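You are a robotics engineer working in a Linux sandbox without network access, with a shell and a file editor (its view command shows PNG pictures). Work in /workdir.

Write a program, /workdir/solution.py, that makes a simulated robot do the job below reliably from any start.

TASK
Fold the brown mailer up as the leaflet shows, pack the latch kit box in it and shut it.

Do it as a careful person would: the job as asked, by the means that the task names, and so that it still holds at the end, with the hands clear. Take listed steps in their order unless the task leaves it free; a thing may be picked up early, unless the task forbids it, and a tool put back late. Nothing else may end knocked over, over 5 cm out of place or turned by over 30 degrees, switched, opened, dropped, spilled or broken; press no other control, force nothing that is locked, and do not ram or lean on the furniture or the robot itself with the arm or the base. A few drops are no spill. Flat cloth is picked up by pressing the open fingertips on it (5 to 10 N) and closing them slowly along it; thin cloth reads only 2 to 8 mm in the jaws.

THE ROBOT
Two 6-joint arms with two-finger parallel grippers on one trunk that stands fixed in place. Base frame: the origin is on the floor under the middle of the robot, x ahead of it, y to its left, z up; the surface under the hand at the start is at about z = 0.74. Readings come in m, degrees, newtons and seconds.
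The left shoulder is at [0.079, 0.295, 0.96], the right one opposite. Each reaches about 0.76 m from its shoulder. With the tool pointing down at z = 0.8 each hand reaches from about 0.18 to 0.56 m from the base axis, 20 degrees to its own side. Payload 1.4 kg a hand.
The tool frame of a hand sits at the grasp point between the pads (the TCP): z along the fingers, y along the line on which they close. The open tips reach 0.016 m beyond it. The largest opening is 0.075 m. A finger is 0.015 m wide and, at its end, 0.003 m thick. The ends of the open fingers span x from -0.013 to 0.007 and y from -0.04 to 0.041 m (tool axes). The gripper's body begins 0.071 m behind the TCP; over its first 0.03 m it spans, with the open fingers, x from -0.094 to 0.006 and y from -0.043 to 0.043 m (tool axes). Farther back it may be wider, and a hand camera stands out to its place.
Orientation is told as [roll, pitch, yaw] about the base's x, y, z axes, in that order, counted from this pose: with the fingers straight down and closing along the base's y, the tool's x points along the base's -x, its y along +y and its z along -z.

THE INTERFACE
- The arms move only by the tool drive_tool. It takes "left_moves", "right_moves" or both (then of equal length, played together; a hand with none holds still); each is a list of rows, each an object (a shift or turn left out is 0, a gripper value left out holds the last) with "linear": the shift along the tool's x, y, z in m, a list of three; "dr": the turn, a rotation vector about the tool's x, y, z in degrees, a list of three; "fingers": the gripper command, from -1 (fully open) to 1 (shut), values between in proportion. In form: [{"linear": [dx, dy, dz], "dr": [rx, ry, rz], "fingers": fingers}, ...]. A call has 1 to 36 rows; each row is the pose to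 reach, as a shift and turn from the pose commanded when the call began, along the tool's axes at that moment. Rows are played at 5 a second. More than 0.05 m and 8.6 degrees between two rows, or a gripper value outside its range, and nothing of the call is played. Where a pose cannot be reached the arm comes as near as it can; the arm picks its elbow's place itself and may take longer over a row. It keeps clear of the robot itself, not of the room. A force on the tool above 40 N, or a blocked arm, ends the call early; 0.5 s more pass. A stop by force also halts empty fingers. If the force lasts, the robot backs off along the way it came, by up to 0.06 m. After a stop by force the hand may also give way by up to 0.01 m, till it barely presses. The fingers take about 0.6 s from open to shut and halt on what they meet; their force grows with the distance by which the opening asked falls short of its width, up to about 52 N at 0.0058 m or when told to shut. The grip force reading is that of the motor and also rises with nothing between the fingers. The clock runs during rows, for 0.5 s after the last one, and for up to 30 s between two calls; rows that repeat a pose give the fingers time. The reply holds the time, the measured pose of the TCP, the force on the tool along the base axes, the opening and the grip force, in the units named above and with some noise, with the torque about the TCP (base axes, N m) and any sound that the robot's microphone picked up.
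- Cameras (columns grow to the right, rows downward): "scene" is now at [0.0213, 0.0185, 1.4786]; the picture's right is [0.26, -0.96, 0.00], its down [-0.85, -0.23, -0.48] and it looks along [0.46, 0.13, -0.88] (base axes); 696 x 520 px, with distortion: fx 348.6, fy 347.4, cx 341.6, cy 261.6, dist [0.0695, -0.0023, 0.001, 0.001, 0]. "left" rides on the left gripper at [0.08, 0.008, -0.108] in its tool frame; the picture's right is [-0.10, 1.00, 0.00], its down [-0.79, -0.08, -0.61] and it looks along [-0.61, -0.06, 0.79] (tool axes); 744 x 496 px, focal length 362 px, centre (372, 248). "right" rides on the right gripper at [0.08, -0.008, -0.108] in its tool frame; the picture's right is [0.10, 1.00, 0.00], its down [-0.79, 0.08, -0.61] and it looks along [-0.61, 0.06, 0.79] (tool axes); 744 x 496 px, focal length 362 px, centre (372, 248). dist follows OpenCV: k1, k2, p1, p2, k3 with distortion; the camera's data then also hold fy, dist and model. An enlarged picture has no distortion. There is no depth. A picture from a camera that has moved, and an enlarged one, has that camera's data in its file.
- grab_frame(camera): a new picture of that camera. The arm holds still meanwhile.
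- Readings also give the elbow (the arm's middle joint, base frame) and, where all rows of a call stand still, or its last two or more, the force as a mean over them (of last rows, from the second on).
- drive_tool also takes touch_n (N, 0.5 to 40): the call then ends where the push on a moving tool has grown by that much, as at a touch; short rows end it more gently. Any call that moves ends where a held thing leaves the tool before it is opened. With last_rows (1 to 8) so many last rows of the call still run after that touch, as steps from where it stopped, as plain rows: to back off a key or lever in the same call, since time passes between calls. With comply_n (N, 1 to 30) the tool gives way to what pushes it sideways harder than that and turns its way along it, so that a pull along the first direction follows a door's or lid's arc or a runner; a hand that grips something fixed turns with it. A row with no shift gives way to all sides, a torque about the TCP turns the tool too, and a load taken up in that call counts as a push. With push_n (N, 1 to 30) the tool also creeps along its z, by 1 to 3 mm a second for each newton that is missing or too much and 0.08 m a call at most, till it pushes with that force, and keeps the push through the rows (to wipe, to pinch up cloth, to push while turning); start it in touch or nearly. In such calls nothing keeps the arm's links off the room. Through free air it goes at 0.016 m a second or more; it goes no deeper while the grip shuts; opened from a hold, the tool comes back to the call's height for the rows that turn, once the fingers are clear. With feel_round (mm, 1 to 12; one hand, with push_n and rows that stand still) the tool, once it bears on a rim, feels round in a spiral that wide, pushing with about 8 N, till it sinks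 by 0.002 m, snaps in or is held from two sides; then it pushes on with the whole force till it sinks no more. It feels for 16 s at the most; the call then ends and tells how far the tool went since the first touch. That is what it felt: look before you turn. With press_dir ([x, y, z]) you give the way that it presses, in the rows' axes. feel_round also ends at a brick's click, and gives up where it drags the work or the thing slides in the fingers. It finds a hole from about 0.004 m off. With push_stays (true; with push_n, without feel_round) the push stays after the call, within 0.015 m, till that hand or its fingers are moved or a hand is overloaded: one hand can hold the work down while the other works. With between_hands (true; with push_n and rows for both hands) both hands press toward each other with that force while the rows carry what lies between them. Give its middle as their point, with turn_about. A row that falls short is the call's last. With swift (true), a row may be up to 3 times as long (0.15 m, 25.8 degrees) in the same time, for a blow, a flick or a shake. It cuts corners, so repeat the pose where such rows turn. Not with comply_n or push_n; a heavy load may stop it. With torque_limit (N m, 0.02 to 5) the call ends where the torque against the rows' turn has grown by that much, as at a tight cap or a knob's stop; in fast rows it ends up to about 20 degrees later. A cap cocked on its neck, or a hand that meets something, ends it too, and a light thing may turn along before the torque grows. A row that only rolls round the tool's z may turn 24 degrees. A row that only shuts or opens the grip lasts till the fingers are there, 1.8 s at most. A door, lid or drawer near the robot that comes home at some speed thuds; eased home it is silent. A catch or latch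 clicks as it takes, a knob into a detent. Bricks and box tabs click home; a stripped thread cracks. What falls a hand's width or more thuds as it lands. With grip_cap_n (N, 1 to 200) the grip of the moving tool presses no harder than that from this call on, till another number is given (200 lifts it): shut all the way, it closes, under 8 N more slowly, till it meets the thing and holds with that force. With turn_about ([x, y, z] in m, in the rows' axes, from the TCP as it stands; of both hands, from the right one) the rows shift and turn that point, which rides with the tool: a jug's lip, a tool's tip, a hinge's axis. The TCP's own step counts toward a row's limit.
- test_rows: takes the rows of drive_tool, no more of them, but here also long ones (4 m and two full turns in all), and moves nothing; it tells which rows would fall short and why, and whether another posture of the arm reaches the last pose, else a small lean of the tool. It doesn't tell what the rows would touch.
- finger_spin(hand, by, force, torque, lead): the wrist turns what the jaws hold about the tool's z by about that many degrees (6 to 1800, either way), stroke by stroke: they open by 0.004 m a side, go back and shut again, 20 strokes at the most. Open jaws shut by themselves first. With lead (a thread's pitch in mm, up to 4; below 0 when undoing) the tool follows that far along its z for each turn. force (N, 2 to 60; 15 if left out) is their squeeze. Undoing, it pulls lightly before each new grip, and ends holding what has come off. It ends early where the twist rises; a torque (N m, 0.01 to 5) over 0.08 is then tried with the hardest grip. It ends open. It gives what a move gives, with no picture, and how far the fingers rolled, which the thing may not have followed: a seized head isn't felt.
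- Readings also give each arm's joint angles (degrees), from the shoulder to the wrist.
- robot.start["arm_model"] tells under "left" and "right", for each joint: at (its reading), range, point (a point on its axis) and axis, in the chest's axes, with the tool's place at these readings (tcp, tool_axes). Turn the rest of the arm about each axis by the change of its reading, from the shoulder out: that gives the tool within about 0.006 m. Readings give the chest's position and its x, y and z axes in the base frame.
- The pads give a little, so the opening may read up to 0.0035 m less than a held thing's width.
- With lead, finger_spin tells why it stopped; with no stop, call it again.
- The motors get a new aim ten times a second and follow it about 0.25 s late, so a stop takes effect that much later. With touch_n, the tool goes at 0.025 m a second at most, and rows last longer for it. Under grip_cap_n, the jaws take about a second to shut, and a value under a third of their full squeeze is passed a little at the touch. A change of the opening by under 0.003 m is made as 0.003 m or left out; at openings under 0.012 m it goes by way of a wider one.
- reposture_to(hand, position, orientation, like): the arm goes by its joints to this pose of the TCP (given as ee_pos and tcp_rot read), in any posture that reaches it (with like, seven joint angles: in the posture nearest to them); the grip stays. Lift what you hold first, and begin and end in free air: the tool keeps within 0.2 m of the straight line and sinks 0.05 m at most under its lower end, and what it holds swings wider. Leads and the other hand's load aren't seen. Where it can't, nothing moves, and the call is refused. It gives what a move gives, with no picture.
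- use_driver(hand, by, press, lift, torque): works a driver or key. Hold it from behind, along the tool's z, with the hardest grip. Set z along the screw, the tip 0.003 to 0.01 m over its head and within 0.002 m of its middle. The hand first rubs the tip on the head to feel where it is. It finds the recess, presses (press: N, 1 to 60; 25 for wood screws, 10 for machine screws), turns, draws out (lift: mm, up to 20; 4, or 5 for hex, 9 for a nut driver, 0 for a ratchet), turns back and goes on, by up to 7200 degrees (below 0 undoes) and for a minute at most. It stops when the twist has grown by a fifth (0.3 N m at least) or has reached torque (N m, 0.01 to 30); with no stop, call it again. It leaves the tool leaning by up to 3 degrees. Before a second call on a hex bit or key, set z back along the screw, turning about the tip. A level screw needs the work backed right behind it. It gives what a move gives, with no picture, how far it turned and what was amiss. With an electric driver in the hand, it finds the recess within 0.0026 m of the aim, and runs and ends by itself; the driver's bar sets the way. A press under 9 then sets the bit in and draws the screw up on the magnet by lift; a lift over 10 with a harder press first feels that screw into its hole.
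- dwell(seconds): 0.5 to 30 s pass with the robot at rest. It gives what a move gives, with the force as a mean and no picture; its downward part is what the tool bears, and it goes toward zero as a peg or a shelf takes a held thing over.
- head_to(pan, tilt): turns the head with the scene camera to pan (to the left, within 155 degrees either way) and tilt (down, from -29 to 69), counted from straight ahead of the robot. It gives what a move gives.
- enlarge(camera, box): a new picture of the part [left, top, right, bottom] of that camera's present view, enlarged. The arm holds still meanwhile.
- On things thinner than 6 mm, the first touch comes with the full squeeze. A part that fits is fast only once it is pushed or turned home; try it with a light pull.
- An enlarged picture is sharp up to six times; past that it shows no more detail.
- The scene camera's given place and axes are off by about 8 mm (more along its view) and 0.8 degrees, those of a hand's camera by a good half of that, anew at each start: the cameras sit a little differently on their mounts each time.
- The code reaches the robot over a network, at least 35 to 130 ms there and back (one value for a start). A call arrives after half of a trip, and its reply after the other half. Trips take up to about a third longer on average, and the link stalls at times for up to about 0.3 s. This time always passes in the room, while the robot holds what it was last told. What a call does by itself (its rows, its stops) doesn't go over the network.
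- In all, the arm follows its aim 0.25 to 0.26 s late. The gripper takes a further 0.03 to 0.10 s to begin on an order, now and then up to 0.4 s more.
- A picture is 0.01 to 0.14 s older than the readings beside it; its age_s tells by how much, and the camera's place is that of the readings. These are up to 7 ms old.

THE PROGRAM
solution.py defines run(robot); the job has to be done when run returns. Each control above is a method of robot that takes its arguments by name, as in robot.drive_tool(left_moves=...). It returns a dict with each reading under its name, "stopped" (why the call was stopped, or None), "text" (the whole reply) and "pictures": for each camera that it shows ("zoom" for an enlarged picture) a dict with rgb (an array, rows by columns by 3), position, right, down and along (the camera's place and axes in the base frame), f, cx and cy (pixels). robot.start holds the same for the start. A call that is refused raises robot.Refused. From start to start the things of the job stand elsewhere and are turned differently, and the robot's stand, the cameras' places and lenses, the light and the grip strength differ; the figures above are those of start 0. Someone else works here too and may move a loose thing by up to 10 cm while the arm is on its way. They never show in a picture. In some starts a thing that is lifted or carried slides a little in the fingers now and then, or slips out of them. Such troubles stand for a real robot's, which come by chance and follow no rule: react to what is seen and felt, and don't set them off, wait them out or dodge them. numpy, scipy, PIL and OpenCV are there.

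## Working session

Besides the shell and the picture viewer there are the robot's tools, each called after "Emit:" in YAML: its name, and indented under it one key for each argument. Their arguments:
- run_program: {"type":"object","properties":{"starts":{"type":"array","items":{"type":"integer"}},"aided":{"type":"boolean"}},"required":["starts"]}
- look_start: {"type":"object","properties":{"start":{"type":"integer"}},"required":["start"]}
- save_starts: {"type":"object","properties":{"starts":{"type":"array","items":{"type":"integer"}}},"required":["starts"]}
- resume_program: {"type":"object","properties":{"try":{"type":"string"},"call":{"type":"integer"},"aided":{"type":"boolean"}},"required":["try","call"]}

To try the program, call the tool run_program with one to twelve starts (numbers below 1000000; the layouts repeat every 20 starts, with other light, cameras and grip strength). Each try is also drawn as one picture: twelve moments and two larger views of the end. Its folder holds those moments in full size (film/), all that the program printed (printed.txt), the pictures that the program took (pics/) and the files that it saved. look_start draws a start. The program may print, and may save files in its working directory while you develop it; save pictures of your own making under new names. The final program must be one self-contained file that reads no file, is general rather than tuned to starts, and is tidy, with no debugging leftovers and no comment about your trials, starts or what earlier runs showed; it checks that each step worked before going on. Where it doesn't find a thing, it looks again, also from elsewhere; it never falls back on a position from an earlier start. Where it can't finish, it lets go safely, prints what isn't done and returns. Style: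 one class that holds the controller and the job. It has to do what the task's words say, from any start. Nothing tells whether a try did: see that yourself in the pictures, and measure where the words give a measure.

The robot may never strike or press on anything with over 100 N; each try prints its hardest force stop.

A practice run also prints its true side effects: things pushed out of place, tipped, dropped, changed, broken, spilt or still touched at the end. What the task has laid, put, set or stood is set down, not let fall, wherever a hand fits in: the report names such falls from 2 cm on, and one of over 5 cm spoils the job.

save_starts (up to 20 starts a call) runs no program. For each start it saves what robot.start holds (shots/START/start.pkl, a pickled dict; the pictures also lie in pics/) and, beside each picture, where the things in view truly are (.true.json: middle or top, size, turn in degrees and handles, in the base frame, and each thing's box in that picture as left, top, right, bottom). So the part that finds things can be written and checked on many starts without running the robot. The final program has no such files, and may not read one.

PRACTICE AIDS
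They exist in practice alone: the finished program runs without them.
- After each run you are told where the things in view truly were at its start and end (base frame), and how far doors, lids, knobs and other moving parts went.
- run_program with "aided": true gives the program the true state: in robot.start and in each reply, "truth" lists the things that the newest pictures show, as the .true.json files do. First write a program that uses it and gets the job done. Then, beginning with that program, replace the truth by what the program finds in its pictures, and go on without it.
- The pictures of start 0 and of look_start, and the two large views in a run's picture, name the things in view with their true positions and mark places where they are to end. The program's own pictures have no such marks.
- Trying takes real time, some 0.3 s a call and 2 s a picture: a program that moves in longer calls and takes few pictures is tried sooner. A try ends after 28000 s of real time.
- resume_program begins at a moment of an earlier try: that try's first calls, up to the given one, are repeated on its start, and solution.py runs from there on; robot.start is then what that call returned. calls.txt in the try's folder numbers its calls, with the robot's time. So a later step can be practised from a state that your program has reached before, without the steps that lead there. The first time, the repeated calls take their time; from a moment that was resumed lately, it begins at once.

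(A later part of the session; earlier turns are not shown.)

```bash
cd /workdir; cat src/00_base.py src/05_kit.py
```

```text
"""Fold a roll-end mailer, pack the latch kit box in it and shut it.

Lengths in the mailer's frame are in mm: u runs to the right along the hinge of the lid, v from
the front wall to the back wall, w up from the table. The base frame is in metres. A hand's pose
is that of the point between its fingertips.
"""
import re
from contextlib import suppress
from types import SimpleNamespace

import cv2
import numpy as np
from scipy.optimize import least_squares, lsq_linear
from scipy.spatial.distance import cdist
from scipy.spatial.transform import Rotation

HANDS = ("left", "right")
SIDE = {"left": -1, "right": 1}
OTHER = {"left": "right", "right": "left"}
TABLE = 0.74
CARD = 2.8
KIT = (104.0, 50.0, 28.0)
ROW_TIME = 0.2
CREASE_TIME = 15
TRIES = 5

# Frames (x, y, yaw) at which the arms work best: for the flat blank, for folding the small flaps,
# for rolling the side walls in, for shutting the lid, and for the kit box while it waits.
BLANK_PLACE = np.array([0.36, 0.03, -np.pi / 2])
FLAP_PLACE = np.array([0.385, 0.02, -np.pi / 2])
BOX_PLACE = np.array([0.415, 0.03, -np.pi / 2])
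LID_PLACE = np.array([0.41, 0.0, -np.pi / 2])
KIT_PLACE = np.array([0.55, -0.23, -2.1])
BENCH = np.array([(x, y, TABLE) for x in (0.15, 0.8) for y in (-0.5, 0.55)])
HEAD_POSES = ((0, 60), (25, 55), (-25, 55), (0, 45))

# The arm: its six joints among the seven readings, the fingertips in the tool frame, and how far
# friction keeps each joint behind its command.
JOINTS = [0, 1, 3, 4, 5, 6]
TOOL_DOWN = np.diag([-1.0, 1.0, -1.0])
TIP = np.array([0.007, 0.0, 0.014])
LAG = np.radians([0.25, 0.75, 0.65, 0.5, 0.45, 0.4])
# How far plans keep from the joints' limits; the elbow stays well bent.
MARGINS = np.array([(0.03, -0.03)] * 2 + [(0.5, -0.03)] + [(0.03, -0.03)] * 3)
STIFFNESS = np.array([80.0, 80.0, 80.0, 10.0, 10.0, 10.0])
# What lies between the motors and the links: give under weight (rad per N m) and play (rad).
GIVE = np.array([0.0, 0.76, 0.47, 5.3, 5.8, 0.0]) * 1e-3
PLAY_BY_MOTION = np.array([3.3, 1.1, 0.5, 0.5, 1.15, 1.1]) * 1e-3
PLAY_BY_WEIGHT = np.array([0.0, 0.0, 0.0, 2.0, 2.0, 0.0]) * 1e-3
# An arm's own errors, as mean and spread: six joint zeros, the shift and the tilt of its foot,
# the fingers' place across the tool, and the turn of the hand camera.
ERROR_MEAN = np.array([0, 5, 2.5, 0, 0, 0, 0, 0, -0.7, 0, 0, -1.1, 0, 0, 0]) * 1e-3
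ERROR_SPREAD = np.array([20, 6, 7, 25, 25, 40, 15, 15, 1.5, 3, 20, 0.8, 6, 6, 6]) * 1e-3

# The right half of the flat blank's outline.
HALF_BLANK = np.array([
    (0, -110.5), (5.5, -112.2), (9.5, -116.3), (11, -121.8), (90, -121.8), (90, -120.3),
    (119, -118.3), (144, -104.5), (144, -66), (140, -62), (156.3, -60.6), (156.3, -56.5),
    (223.5, -53.5), (223.5, 53.5), (156.3, 56.5), (156.3, 60.6), (140, 62), (144, 66),
    (144, 104.5), (119, 118.3), (90, 120.3), (82, 124), (91, 125.5), (100, 131), (109, 139),
    (118, 149), (127, 160), (135.5, 173), (135.5, 212), (82.2, 230.5), (82.2, 236.5),
    (77.3, 236.5), (77.3, 270), (75.5, 279), (70.5, 286.7), (63, 291.7), (54, 293.5), (0, 293.5)])
BLANK = np.vstack([HALF_BLANK, (HALF_BLANK * [-1, 1])[-2:0:-1]])
SLOTS = [np.array([(84.3, 18.6), (84.3, 43.2), (88.7, 43.2), (88.7, 18.6)])[::a * b] * [a, b]
         for a in (1, -1) for b in (1, -1)]

# The panels of the right half: the panel each hangs on, and its crease's place and direction.
HINGES = {
    "front": (None, (0, -59), (-1, 0)), "back": (None, (0, 59), (1, 0)),
    "lid": ("back", (0, 121.9), (1, 0)), "tuck": ("lid", (0, 236.5), (1, 0)),
    "front_ear": ("front", (90, 0), (0, -1)), "back_ear": ("back", (90, 0), (0, -1)),
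    "outer": (None, (93.2, 0), (0, -1)), "top": ("outer", (156.3, 0), (0, -1)),
    "inner": ("top", (163.1, 0), (0, -1)), "wing": ("lid", (82.2, 0), (0, -1))}
MIDDLE = ("front", "back", "lid", "tuck")
# Their outlines, counterclockwise; None is the floor.
OUTLINES = {
    None: [(93.2, -59), (93.2, 59)], "front": [(90, -121.8), (90, -59)],
    "back": [(90, 59), (90, 121.9)], "lid": [(82.2, 121.9), (82.2, 236.5)],
    "tuck": [(77.3, 236.5), (77.3, 272), (70.5, 286.7), (56, 293.5)],
    "front_ear": [(90, -62), (90, -120.3), (119, -118.3), (144, -104.5), (144, -62)],
    "back_ear": [(90, 62), (144, 62), (144, 104.5), (119, 118.3), (90, 120.3)],
    "outer": [(93.2, -60.6), (156.3, -60.6), (156.3, 60.6), (93.2, 60.6)],
    "top": [(156.3, -56.5), (163.1, -56.5), (163.1, 56.5), (156.3, 56.5)],
    "inner": [(163.1, -56.5), (223.5, -53.5), (223.5, 53.5), (163.1, 56.5)],
    "wing": [(82.2, 124), (91, 125.5), (109, 139), (127, 160), (135.5, 173), (135.5, 212),
             (82.2, 230.5)]}
FLAT = dict.fromkeys([*MIDDLE] + [f"{hand} {panel}" for hand in HANDS for panel in HINGES
                                  if panel not in MIDDLE], 0.0)


class Setback(Exception):
    """A step was cut short, and may be tried again."""


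class Unfinished(Exception):
    """The job cannot be taken further."""


def unit(v):
    v = np.asarray(v, float)
    return v / np.linalg.norm(v)


def cross(a, b):
    return np.stack([a[..., 1] * b[..., 2] - a[..., 2] * b[..., 1],
                     a[..., 2] * b[..., 0] - a[..., 0] * b[..., 2],
                     a[..., 0] * b[..., 1] - a[..., 1] * b[..., 0]], -1)


def turn(vector):
    return cv2.Rodrigues(np.asarray(vector, float))[0]


def turn_vector(rotation):
    return Rotation.from_matrix(rotation).as_rotvec()


def read_pose(reply, hand):
    rotation = Rotation.from_euler("xyz", reply[hand + "_tcp_rot"], degrees=True).as_matrix()
    return np.array(reply[hand + "_ee_pos"]), rotation @ TOOL_DOWN


def read_arm(start, hand):
    model, chest = start["arm_model"][hand], np.array(start["chest position"])
    axes = np.array(model["axis"])[JOINTS]
    at = np.radians(model["at"])[JOINTS]
    return SimpleNamespace(
        at=at, limits=np.radians(model["range"])[JOINTS],
        points=np.array(model["point"])[JOINTS] + chest,
        axes=axes / np.linalg.norm(axes, axis=1)[:, None], tcp=np.array(model["tcp"]) + chest,
        tool=Rotation.from_matrix(np.array(model["tool_axes"]).T).as_matrix(),
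        error=ERROR_MEAN.copy(), aim=at.copy(), way=np.zeros(6), sent=at.copy(),
        command=read_pose(start, hand), opening=0.075, force=np.zeros(6))


def chain(arm, q):
    """The TCP, the tool's axes, and each joint's point and axis, as the motors read them."""
    rotation, shift = np.eye(3), np.zeros(3)
    points, axes = np.empty((6, 3)), np.empty((6, 3))
    for i in range(6):
        points[i], axes[i] = rotation @ arm.points[i] + shift, rotation @ arm.axes[i]
        rotation = rotation @ turn(arm.axes[i] * (q[i] - arm.at[i]))
        shift = points[i] - rotation @ arm.points[i]
    return rotation @ arm.tcp + shift, rotation @ arm.tool, points, axes


def error_terms(arm, q, way):
    """The fingertips' pose as read, its Jacobian, and its error: a known part, and one column
    for each of the arm's own errors."""
    tcp, tool, points, axes = chain(arm, q)
    tip = tcp + tool @ TIP
    jacobian = np.vstack([cross(axes, tip - points).T, axes.T])
    masses = np.array([0.0, 1.47, 0.98, 0.47, 0.4, 0.7])[:, None]
    centres = np.array([points[0], (points[1] + points[2]) / 2, (points[2] + points[3]) / 2,
                        (points[3] + points[5]) / 2, points[5], tcp + tool @ [-0.04, 0, -0.09]])
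    levers = (np.cumsum((masses * centres)[::-1], 0)[::-1]
              - np.cumsum(masses[::-1], 0)[::-1] * points)
    weight = 9.81 * (axes[:, 1] * levers[:, 0] - axes[:, 0] * levers[:, 1])
    known = jacobian @ (GIVE * weight + PLAY_BY_WEIGHT * np.tanh(weight / 0.1)
                        - PLAY_BY_MOTION * way)
    known[:3] += (0.0004 * tool[:, 2] - 0.0011 * np.array([axes[1, 1], -axes[1, 0], 0.0])
                  - 0.002 * (points[3] - points[1]))
    columns = np.zeros((6, 12))
    columns[:, :6] = jacobian
    columns[:3, 6:9] = np.eye(3)
    columns[:3, 9:11] = cross(np.eye(3)[:2], tip - points[0]).T
    columns[3:5, 9:11] = np.eye(2)
    columns[:3, 11] = tool[:, 0]
    return tip, tool, jacobian, known, columns


def true_pose(arm, q, way):
    tip, tool, jacobian, known, columns = error_terms(arm, q, way)
    error = known + columns @ arm.error[:12]
    return tip + error[:3], turn(error[3:]) @ tool, jacobian


def solve_joints(arm, tip, tool, q, way=0.0, as_read=False):
    """Joint readings near q for a pose, and by how much (m) they miss it. The tool's turn
    yields before its place."""
    scale = np.array([1, 1, 1, 0.05, 0.05, 0.05])
    low, high = (arm.limits if as_read else arm.limits + MARGINS).T
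    q, best = np.clip(q, low, high), (None, np.inf)
    for _ in range(50):
        if as_read:
            at, axes, points, joint_axes = chain(arm, q)
            jacobian = np.vstack([cross(joint_axes, at - points).T, joint_axes.T])
        else:
            at, axes, jacobian = true_pose(arm, q, way)
        miss = np.r_[tip - at, turn_vector(tool @ axes.T)] * scale
        if np.linalg.norm(miss) < best[1]:
            best = q, np.linalg.norm(miss)
            slope = np.vstack([jacobian * scale[:, None], 1e-3 * np.eye(6)])
            step = lsq_linear(slope, np.r_[miss, np.zeros(6)], method="bvls",
                              bounds=(np.maximum(low - q, -0.4), np.minimum(high - q, 0.4))).x
        else:
            step = step / 2
        if np.abs(step).max() < 1e-4:
            break
        q = best[0] + step
    return best


def split_rows(arms, starts, rows):
    """Rows of (joint command, opening) for each hand, with long steps split. Near a stretched
    elbow or wrist the steps are short, as the links follow the motors only slowly there."""
    fine = {hand: [] for hand in rows}
    for ends in zip(*rows.values()):
        parts = 1
        for hand, (q, _) in zip(rows, ends):
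            (p0, r0), (p1, r1) = chain(arms[hand], starts[hand])[:2], chain(arms[hand], q)[:2]
            stretch = 1 / np.maximum(np.sin([starts[hand], q] * np.array([0, 0, 0.5, 0, 1, 0])), 0.2)
            parts = max(parts, np.linalg.norm(p1 - p0) / 0.047,
                        np.degrees(np.linalg.norm(turn_vector(r1 @ r0.T))) / 8.2,
                        *np.abs(stretch[1] - stretch[0])[[2, 4]] / [0.1, 0.4])
        for hand, (q, opening) in zip(rows, ends):
            steps = np.linspace(starts[hand], q, int(np.ceil(parts)) + 1)[1:]
            fine[hand] += [(step, opening) for step in steps]
        starts = {hand: q for hand, (q, _) in zip(rows, ends)}
    return fine


def goal(place, axes, opening=0.0, force=(0, 0, 0), torque=(0, 0, 0)):
    """Where a hand is to be, how far open (mm), and how it is to push (N) and twist (N m) there."""
    return np.array(place, float), axes, opening, np.array([*force, *torque], float)


def shifted(target, shift=(0, 0, 0), back=0.0):
    """A goal moved by `shift` and drawn `back` along its fingers, with no push."""
    place, axes, opening, _ = target
    return goal(place + shift - back * axes[:, 2], axes, opening)


def tool_axes(along, camera):
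    """The tool frame with its fingers pointing `along` and its camera on the side `camera`."""
    z = unit(along)
    x = unit(camera - (camera @ z) * z)
    return np.column_stack([x, cross(z, x), z])


def leaning(toward, tilt, camera):
    """The tool frame whose fingers lean by `tilt` toward one bearing, with the camera at another
    (degrees from the u axis)."""
    toward, tilt, camera = np.radians([toward, tilt, camera])
    return (turn(tilt * np.array([np.sin(toward), -np.cos(toward), 0]))
            @ tool_axes([0, 0, -1], np.array([np.cos(camera), np.sin(camera), 0])))


def pad(place, axes, opening, force=(0, 0, 0), facing=1):
    """The goal that puts the tip of one pad at `place`: the one facing along the tool's y, or
    (facing -1) against it."""
    return goal(place + facing * axes[:, 1] * opening / 2, axes, opening, force)


def poke(place, normal, axes, force=(0, 0, 0)):
    """The goal in which the shut fingers' end, coming along `normal`, meets a face at `place`."""
    middle = place - normal * (np.abs(normal @ axes) @ [5.5, 3.0, 0.0])
    return goal(middle + axes @ [5.5, 0, -1], axes, 0, force)


def folded(panel, angles):
    """The turn and the shift that take a panel from the flat blank to where it is folded."""
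    if panel is None:
        return np.eye(3), np.zeros(3)
    parent, place, direction = HINGES[panel]
    rotation, shift = folded(parent, angles)
    own = turn(np.radians(angles.get(panel, 0.0)) * np.array([*direction, 0.0]))
    pivot = np.array([*place, CARD / 2])
    return rotation @ own, shift + rotation @ (pivot - own @ pivot)


def on_panel(panel, place, **angles):
    rotation, shift = folded(panel, angles)
    return rotation @ place + shift


def to_base(frame, points):
    """Points of a frame (x, y, yaw) on the table, given in mm, in the base frame."""
    return np.asarray(points, float) @ turn([0, 0, frame[2]]).T / 1000 + [*frame[:2], TABLE]


def to_frame(frame, points):
    return (np.asarray(points, float) - [*frame[:2], TABLE]) @ turn([0, 0, frame[2]]) * 1000


def lifted(outline, w):
    outline = np.asarray(outline, float)
    return np.concatenate([outline, np.full(outline.shape[:-1] + (1,), float(w))], -1)


def moved(picture, correction):
    """The picture with its camera shifted and turned by `correction`."""
    rotation = turn(correction[3:6])
    return {**picture, "position": picture["position"] + correction[:3],
            **{key: rotation @ picture[key] for key in ("right", "down", "along")}}


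def project(picture, points):
    offset = points - picture["position"]
    depth = np.maximum(offset @ picture["along"], 1e-3)
    x, y = offset @ picture["right"] / depth, offset @ picture["down"] / depth
    if "dist" in picture:
        k1, k2, p1, p2, k3 = picture["dist"]
        r = np.minimum(x * x + y * y, 4.0)
        gain = 1 + r * (k1 + r * (k2 + r * k3))
        x, y = (x * gain + 2 * p1 * x * y + p2 * (r + 2 * x * x),
                y * gain + p1 * (r + 2 * y * y) + 2 * p2 * x * y)
    return np.stack([picture["cx"] + picture["f"] * x,
                     picture["cy"] + picture.get("fy", picture["f"]) * y], -1)


def sample(image, pixels):
    pixels = pixels.astype(np.float32)
    return cv2.remap(image, pixels[..., 0], pixels[..., 1], cv2.INTER_LINEAR,
                     borderMode=cv2.BORDER_REPLICATE)


def warmth(rgb):
    """High on brown card, low on the bench and on the robot."""
    smooth = cv2.GaussianBlur(rgb.astype(np.float32), (0, 0), 0.7)
    return smooth[..., 0] - 0.5 * (smooth[..., 1] + smooth[..., 2])


def blank_edges():
    """Points along the blank's plain edges, with their outward normals."""
    points, normals = [], []
    for outline in [BLANK] + SLOTS:
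        for a, b in zip(outline, np.roll(outline, -1, 0)):
            count = int(np.linalg.norm(b - a) / 4)
            for k in range(count if count > 1 else 0):
                u, v = a + (b - a) * (k + 0.5) / count
                at_tab = abs(u) > 222 and 17 < abs(v) < 45
                at_cut = (135 < abs(u) < 150 and 58 < abs(v) < 64
                          or 80 < abs(u) < 100 and 118 < v < 132)
                if not (at_tab or at_cut):
                    points.append((u, v, CARD))
                    normals.append(unit([b[1] - a[1], a[0] - b[0], 0]))
    return np.array(points), np.array(normals)


def match_edges(picture, image, points, normals, reach, hidden=None):
    """Where, within `reach` pixels of each edge point, the image falls off most steeply outward.
    Gives the points that found an edge, with the edge's pixel and normal."""
    at = project(picture, points)
    along = project(picture, points + 0.001 * cross(normals, np.array([0.0, 0, 1]))) - at
    out = along[:, ::-1] * [1, -1] / np.maximum(np.linalg.norm(along, axis=1), 1e-9)[:, None]
    out *= np.sign(np.sum(out * (project(picture, points + 0.001 * normals) - at), 1))[:, None]
    seen = np.all((at > 4) & (at < np.array(image.shape[::-1]) - 5), 1)
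    if hidden is not None:
        seen[seen] = ~hidden[at[seen, 1].astype(int), at[seen, 0].astype(int)]
    index = np.flatnonzero(seen)
    if len(index) < 20:
        return index[:0], at[:0], out[:0]
    at, out = at[index], out[index]
    steps = np.arange(-reach - 3, reach + 3.01, 0.5)
    profile = sample(image, at[:, None] + out[:, None] * steps[:, None])
    fall, steps = profile[:, :-4] - profile[:, 4:], steps[2:-2]
    best = (fall * (1 - 0.4 * (steps / (reach + 3)) ** 2))[:, 1:-1].argmax(1) + 1
    before, peak, after = (fall[np.arange(len(at)), best + k] for k in (-1, 0, 1))
    fine = np.clip(0.5 * (before - after) / np.minimum(before - 2 * peak + after, -1e-6), -1, 1)
    good = peak > max(3.0, 0.3 * np.percentile(peak, 75))
    return index[good], (at + out * (steps[best] + 0.5 * fine)[:, None])[good], out[good]


def fit_blank(picture, frame, spread, reaches, hidden=None):
    """Fit the flat blank's outline to a picture by correcting the camera (6 values) and the
    blank's frame (3 values), each by about its `spread`."""
    image, x, spread = warmth(picture["rgb"]), np.zeros(9), np.array(spread)
    points, normals = blank_edges()
    for reach in reaches:
        now = frame + x[6:]
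        index, pixels, out = match_edges(moved(picture, x), image, to_base(now, points),
                                         normals @ turn([0, 0, now[2]]).T, reach, hidden)
        if len(index) < 50:
            return None

        def misses(y):
            at = project(moved(picture, y * spread), to_base(frame + (y * spread)[6:], points[index]))
            return np.r_[np.sum((at - pixels) * out, 1), 0.5 * y]

        fit = least_squares(misses, x / spread, loss="cauchy", f_scale=max(0.5, reach / 5),
                            x_scale="jac", max_nfev=15)
        x = fit.x * spread
    close = np.abs(fit.fun[:-9]) < 1.2
    slope = fit.jac[:-9, :6] / spread[:6]
    return SimpleNamespace(camera=x[:6], frame=frame + x[6:], share=close.mean(),
                           count=int(close.sum()), information=slope.T @ slope)


def gripper_mask(hand):
    """Where a hand's own open gripper may stand in its camera's picture."""
    outline = np.array([(270, 180), (310, 190), (310, 380), (440, 380), (440, 330), (450, 170),
                        (505, 170), (565, 260), (744, 370), (744, 496), (75, 496), (80, 385),
                        (210, 255)])
    if hand == "right":
        outline = outline * [-1, 1] + [744, 0]
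    return cv2.fillPoly(np.zeros((496, 744), np.uint8), [outline.astype(np.int32)], 1) > 0


def find_fingertips(pictures, tool):
    """The middle of the open fingertips, as the first picture's camera is said to see it."""
    left, top, zoom = 200, 150, 4
    grey = np.percentile([p["rgb"][top:top + 120, left:left + 350].mean(2) for p in pictures], 75, 0)
    grey = cv2.resize(grey.astype(np.float32), None, fx=zoom, fy=zoom, interpolation=cv2.INTER_CUBIC)
    picture, rays = pictures[0], []
    for start in (0, 175 * zoom):
        part = grey[:, start:start + 175 * zoom]
        level = (np.percentile(part[-60:], 12) + np.median(part[:100])) / 2
        labels = cv2.connectedComponents((part < level).astype(np.uint8))[1]
        if not labels[-1].any():
            return None
        rows, columns = np.nonzero(labels == np.bincount(labels[-1][labels[-1] > 0]).argmax())
        end = (rows > rows.min() + 3) & (rows <= rows.min() + 8)
        x = left + (start + columns[end].mean() + 0.5) / zoom - 0.5
        y = top + (rows.min() + 0.5) / zoom - 0.5
        rays.append(picture["along"] + (picture["right"] * (x - picture["cx"])
                                        + picture["down"] * (y - picture["cy"])) / picture["f"])
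    span = np.column_stack([-rays[0], rays[1]])
    depths = np.linalg.lstsq(span, 0.078 * tool[:, 1], rcond=None)[0]
    if np.linalg.norm(span @ depths - 0.078 * tool[:, 1]) > 0.002:
        return None
    return picture["position"] + (depths[0] * rays[0] + depths[1] * rays[1]) / 2



def fit_errors(arm, views, seen):
    """An arm's errors from views (picture, fit, joints, their last ways) of the blank, in which
    the fingertips are `seen` at a place of the tool frame. Also each view's miss (m)."""
    equations = []
    for picture, fit, q, way in views:
        tip, tool, _, known, columns = error_terms(arm, q, way)
        lever = tip + tool @ (seen - TIP) - picture["position"]
        found = picture["position"] + fit.camera[:3] + turn(fit.camera[3:]) @ lever
        carry = np.eye(6)
        carry[:3, 3:] = -cross(np.eye(3), lever)
        doubt = (0.25 * carry @ np.linalg.inv(fit.information) @ carry.T
                 + np.diag([0.0004] * 3 + [0.0015] * 3) ** 2)
        equations.append((np.hstack([columns, np.vstack([np.zeros((3, 3)), tool])]),
                          np.r_[found - tip, fit.camera[3:]] - known, np.linalg.inv(doubt)))
    trust = np.ones(len(equations))
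    for _ in range(5):
        normal, right = np.diag(ERROR_SPREAD ** -2.0), ERROR_MEAN / ERROR_SPREAD ** 2
        for share, (a, b, weight) in zip(trust, equations):
            normal, right = normal + share * a.T @ weight @ a, right + share * a.T @ weight @ b
        error = np.linalg.solve(normal, right)
        trust = [1 / (1 + (a @ error - b) @ weight @ (a @ error - b) / 20)
                 for a, b, weight in equations]
    return error, np.array([np.linalg.norm((a @ error - b)[:3]) for a, b, _ in equations])


def kit_corners(frame, low=0.0):
    return to_base(frame, [(u * KIT[0] / 2, v * KIT[1] / 2, w)
                           for u in (-1, 1) for v in (-1, 1) for w in (low, KIT[2])])


def fit_kit(picture, near=(0.42, -0.15), low=0.0):
    """The frame of the blue patch whose outline is that of the kit box, or None. Under the
    height `low` the box may lie in shadow."""
    rgb = cv2.GaussianBlur(picture["rgb"].astype(np.float32), (0, 0), 0.8)
    tint = (rgb[..., 2] - rgb[..., 0]) / (rgb.sum(2) + 30)
    blue = (tint > np.percentile(tint, 70) + 0.08).astype(np.uint8)
    scale = picture["f"] / 750
    blue = cv2.morphologyEx(blue, cv2.MORPH_CLOSE, np.ones((int(16 * scale) | 1,) * 2, np.uint8))
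    bearings = np.radians(np.arange(0, 360, 10))
    bearings = np.array([np.cos(bearings), np.sin(bearings)])
    best = (2.5 * scale, None)
    for outline in cv2.findContours(blue, cv2.RETR_EXTERNAL, cv2.CHAIN_APPROX_SIMPLE)[0]:
        if not 2000 < cv2.contourArea(cv2.convexHull(outline)) / scale ** 2 < 20000:
            continue
        extent = (outline[:, 0] @ bearings).max(0)
        for yaw in np.radians([0, 45, 90, 135]):
            fit = least_squares(
                lambda x: (project(picture, kit_corners(x, low)) @ bearings).max(0) - extent - 0.5,
                [*near, yaw], x_scale=[0.01, 0.01, 0.2], max_nfev=25)
            best = min(best, (np.sqrt(np.mean(fit.fun ** 2)), fit.x), key=lambda b: b[0])
    return best[1]
```

```bash
cd /workdir; cat src/06_model.py src/07_moves.py
```

```text
def own_side(creases, hand):
    """The creases' angles under the names that they have on a hand's side."""
    return {name.removeprefix(hand + " "): angle for name, angle in creases.items()}


def build_model():
    """The panels, each with its side and the half-planes that bound it, and points along their
    edges, each with its panel's number and its outward normal."""
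    panels, owners, points, normals = [], [], [], []
    for panel, outline in OUTLINES.items():
        outline, hands = np.array(outline, float), HANDS
        if panel in MIDDLE or panel is None:
            outline, hands = np.vstack([outline, outline[::-1] * [-1, 1]]), ["right"]
        sides = np.roll(outline, -1, 0) - outline
        lengths = np.linalg.norm(sides, axis=1)
        outward = sides[:, ::-1] * [1, -1] / lengths[:, None]
        for hand in hands:
            for corner, side, length, normal in zip(outline, sides, lengths, outward):
                count = int(length / 5)
                points += [(*corner + side * (k + 0.5) / count, CARD / 2) for k in range(count)]
                normals += [(*normal, 0)] * count
                owners += [len(panels)] * count
            panels.append((hand, panel, outward, np.sum(outward * outline, 1)))
    return SimpleNamespace(panels=panels, owners=np.array(owners), points=np.array(points),
                           normals=np.array(normals))


MODEL = build_model()


def pose_model(creases):
    """Each panel's turn and shift, and the place of each edge point."""
    turns, shifts = [], []
    for hand, panel, _, _ in MODEL.panels:
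        rotation, shift = folded(panel, own_side(creases, hand))
        turns.append(rotation * [[SIDE[hand]], [1], [1]])
        shifts.append(shift * [SIDE[hand], 1, 1])
    turns, shifts = np.array(turns), np.array(shifts)
    return turns, shifts, np.einsum("nij,nj->ni", turns[MODEL.owners], MODEL.points) + shifts[MODEL.owners]


def first_hit(turns, shifts, eye, points):
    """How far behind each point its line of sight first meets a panel, and which."""
    lengths = np.linalg.norm(points - eye, axis=1)
    depths = np.full((len(turns), len(points)), np.inf)
    for k, (_, _, outward, bounds) in enumerate(MODEL.panels):
        origin, rays = (eye - shifts[k]) @ turns[k], (points - eye) @ turns[k]
        share = (CARD / 2 - origin[2]) / np.where(rays[:, 2] == 0, 1e-9, rays[:, 2])
        inside = np.all((origin[:2] + share[:, None] * rays[:, :2]) @ outward.T <= bounds, 1)
        depths[k, inside] = ((share - 1) * lengths)[inside]
    return depths.min(0), depths.argmin(0)


def visible_edges(view, frame, creases):
    """The model's edge points that a view should show: their numbers, their offsets to the card's
    surface, their pixels and outward normals, and whether they lie on the outline."""
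    turns, shifts, points = pose_model(creases)
    eye, faces = to_frame(frame, view.picture["position"]), turns[MODEL.owners, :, 2]
    normals = np.einsum("nij,nj->ni", turns[MODEL.owners], MODEL.normals)
    across = cross(points - eye, cross(normals, faces))
    across /= np.copysign(np.linalg.norm(across, axis=1), np.sum(across * normals, 1))[:, None]
    offsets = faces * CARD / 2 * np.sign(np.sum(across * faces, 1))[:, None]
    depths, hits = first_hit(turns, shifts, eye, np.vstack([points - across, points + offsets + 2.5 * across]))
    (inner, outer), (own, beyond) = depths.reshape(2, -1), hits.reshape(2, -1)
    outline = np.isinf(outer)
    behind = turns[beyond, :, 2]
    flush = (~outline & (np.abs(np.sum(behind * faces, 1)) > 0.9)
             & (np.abs(np.sum(behind * (points - shifts[beyond]), 1) - CARD / 2) < 2.5))
    offsets[~outline] = 0
    pixels = project(view.picture, to_base(frame, points + offsets))
    out = project(view.picture, to_base(frame, points + offsets + across)) - pixels
    seen = (((own == MODEL.owners) | (inner > -4)) & (outer > -6) & ~flush
            & (sample(view.clear, pixels[None])[0] > 0))
    return np.flatnonzero(seen), offsets[seen], pixels[seen], out[seen], outline[seen]


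def edge_strength(view, pixels, out, outline, steps):
    """How much the picture looks like the expected edges, `steps` mm outward from them: the
    outline is a fall of warmth, any other edge a step or a dark line in brightness."""
    grid = pixels[:, None] + out[:, None] * steps[:, None]
    along = out[:, None, ::-1] * [1, -1]

    def read(image, at):
        return sum(sample(image, grid + at * out[:, None] + k * along) for k in (-2, 0, 2)) / 3

    fall = (read(view.warmth, -1) - read(view.warmth, 1)) / view.contrast
    before, on, after = (read(view.light, at) for at in (-2.5, 0, 2.5))
    step = np.abs(read(view.light, -1) - read(view.light, 1))
    return np.where(outline[:, None], fall, np.maximum(np.minimum(before, after) - on, 0.7 * step) / 0.15)


def make_view(picture, capsules):
    """A picture made ready for fitting, with the arms' capsules (two ends, radius) masked."""
    clear = np.zeros(picture["rgb"].shape[:2], np.uint8)
    clear[6:-6, 6:-6] = 1
    for first, last, radius in capsules:
        for centre in np.linspace(first, last, 8):
            depth = (centre - picture["position"]) @ picture["along"]
            if depth > 0.1:
                cv2.circle(clear, np.clip(project(picture, centre), -9999, 9999).astype(int),
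                           int(radius * picture["f"] / depth), 0, -1)
    image = warmth(picture["rgb"])
    low, high = np.percentile(image, (30, 90))
    light = cv2.GaussianBlur(picture["rgb"].astype(np.float32).mean(2), (0, 0), 0.7)
    return SimpleNamespace(picture=picture, clear=clear, warmth=image, light=np.log(light + 15),
                           contrast=max(0.3 * (high - low), 5))


def support(view, frame, creases):
    """For each edge point in view, how well the picture bears it out, from 0 to 1, and its
    weight: points that fall on the same spot of the picture share one."""
    _, _, pixels, out, outline = visible_edges(view, frame, creases)
    if len(pixels) == 0:
        return np.zeros(1), np.ones(1)
    strength = edge_strength(view, pixels, out, outline, np.array([-1.5, 0, 1.5]))
    spacing = 5 * np.median(np.linalg.norm(out, axis=1))
    crowd = np.maximum(1 - (cdist(pixels, pixels) / spacing) ** 2, 0).sum(1)
    return np.clip((strength * [0.8, 1, 0.8]).max(1), 0, 1), 1 / crowd


def score(view, frame, creases):
    marks, weights = support(view, frame, creases)
    return float(weights @ (marks - 0.55))


def agreement(view, frame, creases):
    marks, weights = support(view, frame, creases)
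    return float(weights @ marks / weights.sum())


def refine(view, frame, creases, reaches, spread=5.0):
    """Fit the frame and the creases' angles to the nearest edges within `reaches` mm."""
    names = list(creases)
    start = np.array([*frame, *creases.values()], float)
    scale, x = np.array([0.05, 0.05, 0.3] + [spread] * len(names)), np.zeros(len(start))

    def state(y):
        values = start + y * scale
        return values[:3], dict(zip(names, values[3:]))

    for reach in reaches:
        index, offsets, pixels, out, outline = visible_edges(view, *state(x))
        if len(index) < 40:
            break
        steps = np.arange(-reach, reach + 0.1, 0.5)
        strength = edge_strength(view, pixels, out, outline, steps)
        best = (strength * (1 - 0.5 * (steps / reach) ** 2)).argmax(1)
        found = np.clip(strength[np.arange(len(best)), best], 0, 1)
        weights = (found > 0.4) * found * np.where(outline, 1, 0.3)
        targets, normals = pixels + out * steps[best, None], out / np.sum(out * out, 1)[:, None]

        def misses(y):
            now, angles = state(y)
            at = project(view.picture, to_base(now, pose_model(angles)[2][index] + offsets))
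            return np.sum((at - targets) * normals, 1)

        miss = misses(x)
        slope = np.column_stack([misses(x + 0.01 * e) - miss for e in np.eye(len(x))]) / 0.01
        step = np.zeros(len(x))
        for width in np.array([1, 0.5, 0.3, 0.2, 0.2]) * max(reach, 3):
            trust = 0.2 * weights / (1 + ((miss + slope @ step) / width) ** 2) / max(reach / 3, 1) ** 2
            step = -np.linalg.solve(slope.T * trust @ slope + np.eye(len(x)), slope.T * trust @ miss + x)
        x = x + step
    return state(x)


def fit_mailer(view, frame, guesses, loose, reaches=(14, 9, 5)):
    """The frame and the creases that fit a view best, from several guesses of the creases. Those
    named in `loose` may have any angle."""
    fits = []
    for creases in guesses:
        place, creases = refine(view, frame, creases, reaches)
        for name in loose:
            options = [creases] + [{**creases, name: angle} for angle in range(-12, 109, 4)]
            marks = [score(view, place, option) for option in options]
            creases = options[np.argmax(marks) if max(marks) > marks[0] + 2 else 0]
        fits.append(refine(view, place, creases, (5, 3, 3)))
    return max(fits, key=lambda fit: score(view, *fit))


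def search_mailer(picture, near, creases):
    """Rough frames that the mailer may have, the likeliest first, by its outline as seen near a
    place."""
    cell, half = 0.005, 64
    x, y = np.meshgrid(np.arange(-0.2, 1.05, cell), np.arange(-0.7, 0.9, cell))
    rgb = cv2.GaussianBlur(picture["rgb"].astype(np.float32), (0, 0), 1.0)
    tint = np.clip((rgb[..., 0] - rgb[..., 2]) / (rgb.sum(2) + 60), -0.05, 0.2)
    plan = sample(tint, project(picture, np.stack([x, y, np.full_like(x, TABLE)], -1)))
    points, eye, matches = pose_model(creases)[2], picture["position"], []
    for yaw in np.radians(np.arange(-180, 180, 4)):
        rays = to_base((*near[:2], yaw), points) - eye
        shadow = ((eye + rays * (TABLE - eye[2]) / rays[:, 2:])[:, :2] - near[:2]) / cell + half
        shape = np.zeros((2 * half + 1, 2 * half + 1), np.uint8)
        for k in range(len(MODEL.panels)):
            corners = np.round(shadow[MODEL.owners == k] * 16).astype(np.int32)
            cv2.fillPoly(shape, [cv2.convexHull(corners)], 1, shift=4)
        ring = cv2.dilate(shape, np.ones((7, 7), np.uint8)) - shape
        rim = shape - cv2.erode(shape, np.ones((7, 7), np.uint8))
        kernel = 0.5 * rim / rim.sum() + 0.5 * shape / shape.sum() - ring / ring.sum()
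        match = cv2.matchTemplate(plan, kernel.astype(np.float32), cv2.TM_CCORR)
        row, column = np.unravel_index(match.argmax(), match.shape)
        at = (row + half, column + half)
        matches.append((match[row, column], np.array([x[at], y[at], yaw])))
    marks = np.array([mark for mark, _ in matches])
    peaks = np.flatnonzero(marks >= np.max([np.roll(marks, k) for k in range(-4, 5)], 0))
    return [matches[k][1] for k in sorted(peaks, key=lambda k: -marks[k])[:3]]


def tipped(target, tip):
    """A goal that goes along when the mailer is tipped over its edge on the hand's side."""
    place, axes, opening, force = target
    rotation, pivot = turn([0, np.radians(tip), 0]), np.array([93.0, 0, 0])
    return pivot + rotation @ (place - pivot), rotation @ axes, opening, force


def by_front(tip=0.0, press=0.0):
    """The goal of a hand that holds the front wall."""
    return tipped(goal((40, -59, 38), leaning(180, 45, 0), 0, (0, 0, -press)), tip)


def by_lid(high=False, tip=0.0, press=0.0, back=88.5, opening=0.0):
    """The goal of a hand that holds the lid, with the back wall standing at the angle `back`."""
    place = on_panel("back", (*((55, 225) if high else (62, 175)), CARD / 2), back=back)
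    axes = turn([np.radians(back - 90), 0, 0]) @ leaning(180, 58, 0)
    return tipped(goal(place, axes, opening, (0, 0, -press)), tip)


def along(course, value):
    """A table's other columns, interpolated at a value of its first."""
    return [np.interp(value, course[:, 0], column) for column in course.T[1:]]


# For each small flap: where the fingertip pushes it, how the hand leans at first and at last
# (see `leaning`), and the push.
FLAP_PUSHES = {
    "back_ear": ((130, 77, 0), (180, 58, -85), (135, 55, -120), 1.5),
    "front_ear": ((130, -77, 0), (175, 62, -90), (160, 55, -110), 1.5),
    "wing": ((124, 192, 0), (180, 58, -85), (135, 55, -120), 2.5)}

# Rolling a side wall in: the inner wall's slope; the creases outer and top; the fingertip's
# distance from the inner crease; how the hand leans; its opening; the push.
ROLL_COURSE = np.array([
    (16, 10, 3, 46, 165, 62, -95, 0, 0.5), (55, 42, 7, 46, 165, 60, -95, 0, 1.1),
    (100, 86, 8, 46, 140, 45, -90, 0, 1.3), (120, 91, 17, 46, 130, 41, -90, 30, 2.2),
    (150, 90, 46, 46, 120, 38, -90, 62, 2.2), (180, 90, 78, 46, 112, 36, -90, 66, 2.4),
    (220, 90, 88, 48, 100, 34, -90, 50, 2.4), (245, 90, 90, 51, 88, 33, -90, 33, 1.5),
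    (270, 90, 90, 52, 90, 33, -90, 10, 0.0)])

# The kit box's way into the mailer, round the front of the open wing.
KIT_ROUTE = ((260, -10, 30), (170, -15, 92), (7, -12, 92), (7, -3, 70), (7, 3, 24))

# Tucking the lid in: the tuck flap's slope; the lid's crease; the front fingertip's distance from
# the flap's crease; the hand's roll; the rear fingertip's gap to the lid; the push along v and w.
TUCK_COURSE = np.array([
    (25, 0, 48, -5, 40, 0, 0), (50, 3, 48, -7, 35, -0.3, -0.5), (72, 11, 48, -10, 25, -0.3, -1.8),
    (98, 14, 48, -12, 15, 0.4, -3.2), (126, 14, 46, -12, 0, 0.8, -4), (144, 29, 42, -12, 0, -0.3, -4.5),
    (160, 45, 38, -2, 0, 0, -4.5), (175, 60, 35, 12, 0, 0.4, -4.5), (183, 70, 28, 18, 0, 0.4, -4.5)])


def rolling(slope):
    """The goal of the hand that rolls a side wall in, and the inner wall's axes, at a slope."""
    outer, top, far, *lean, opening, push = along(ROLL_COURSE, slope)
    angles = {"outer": outer, "top": top, "inner": slope - outer - top}
    face = folded("inner", angles)[0]
    place = on_panel("inner", (163.1 + far, -5, -2 * (slope < 200)), **angles)
    return pad(place, leaning(*lean), opening, push * face[:, 2], facing=-1), face
```

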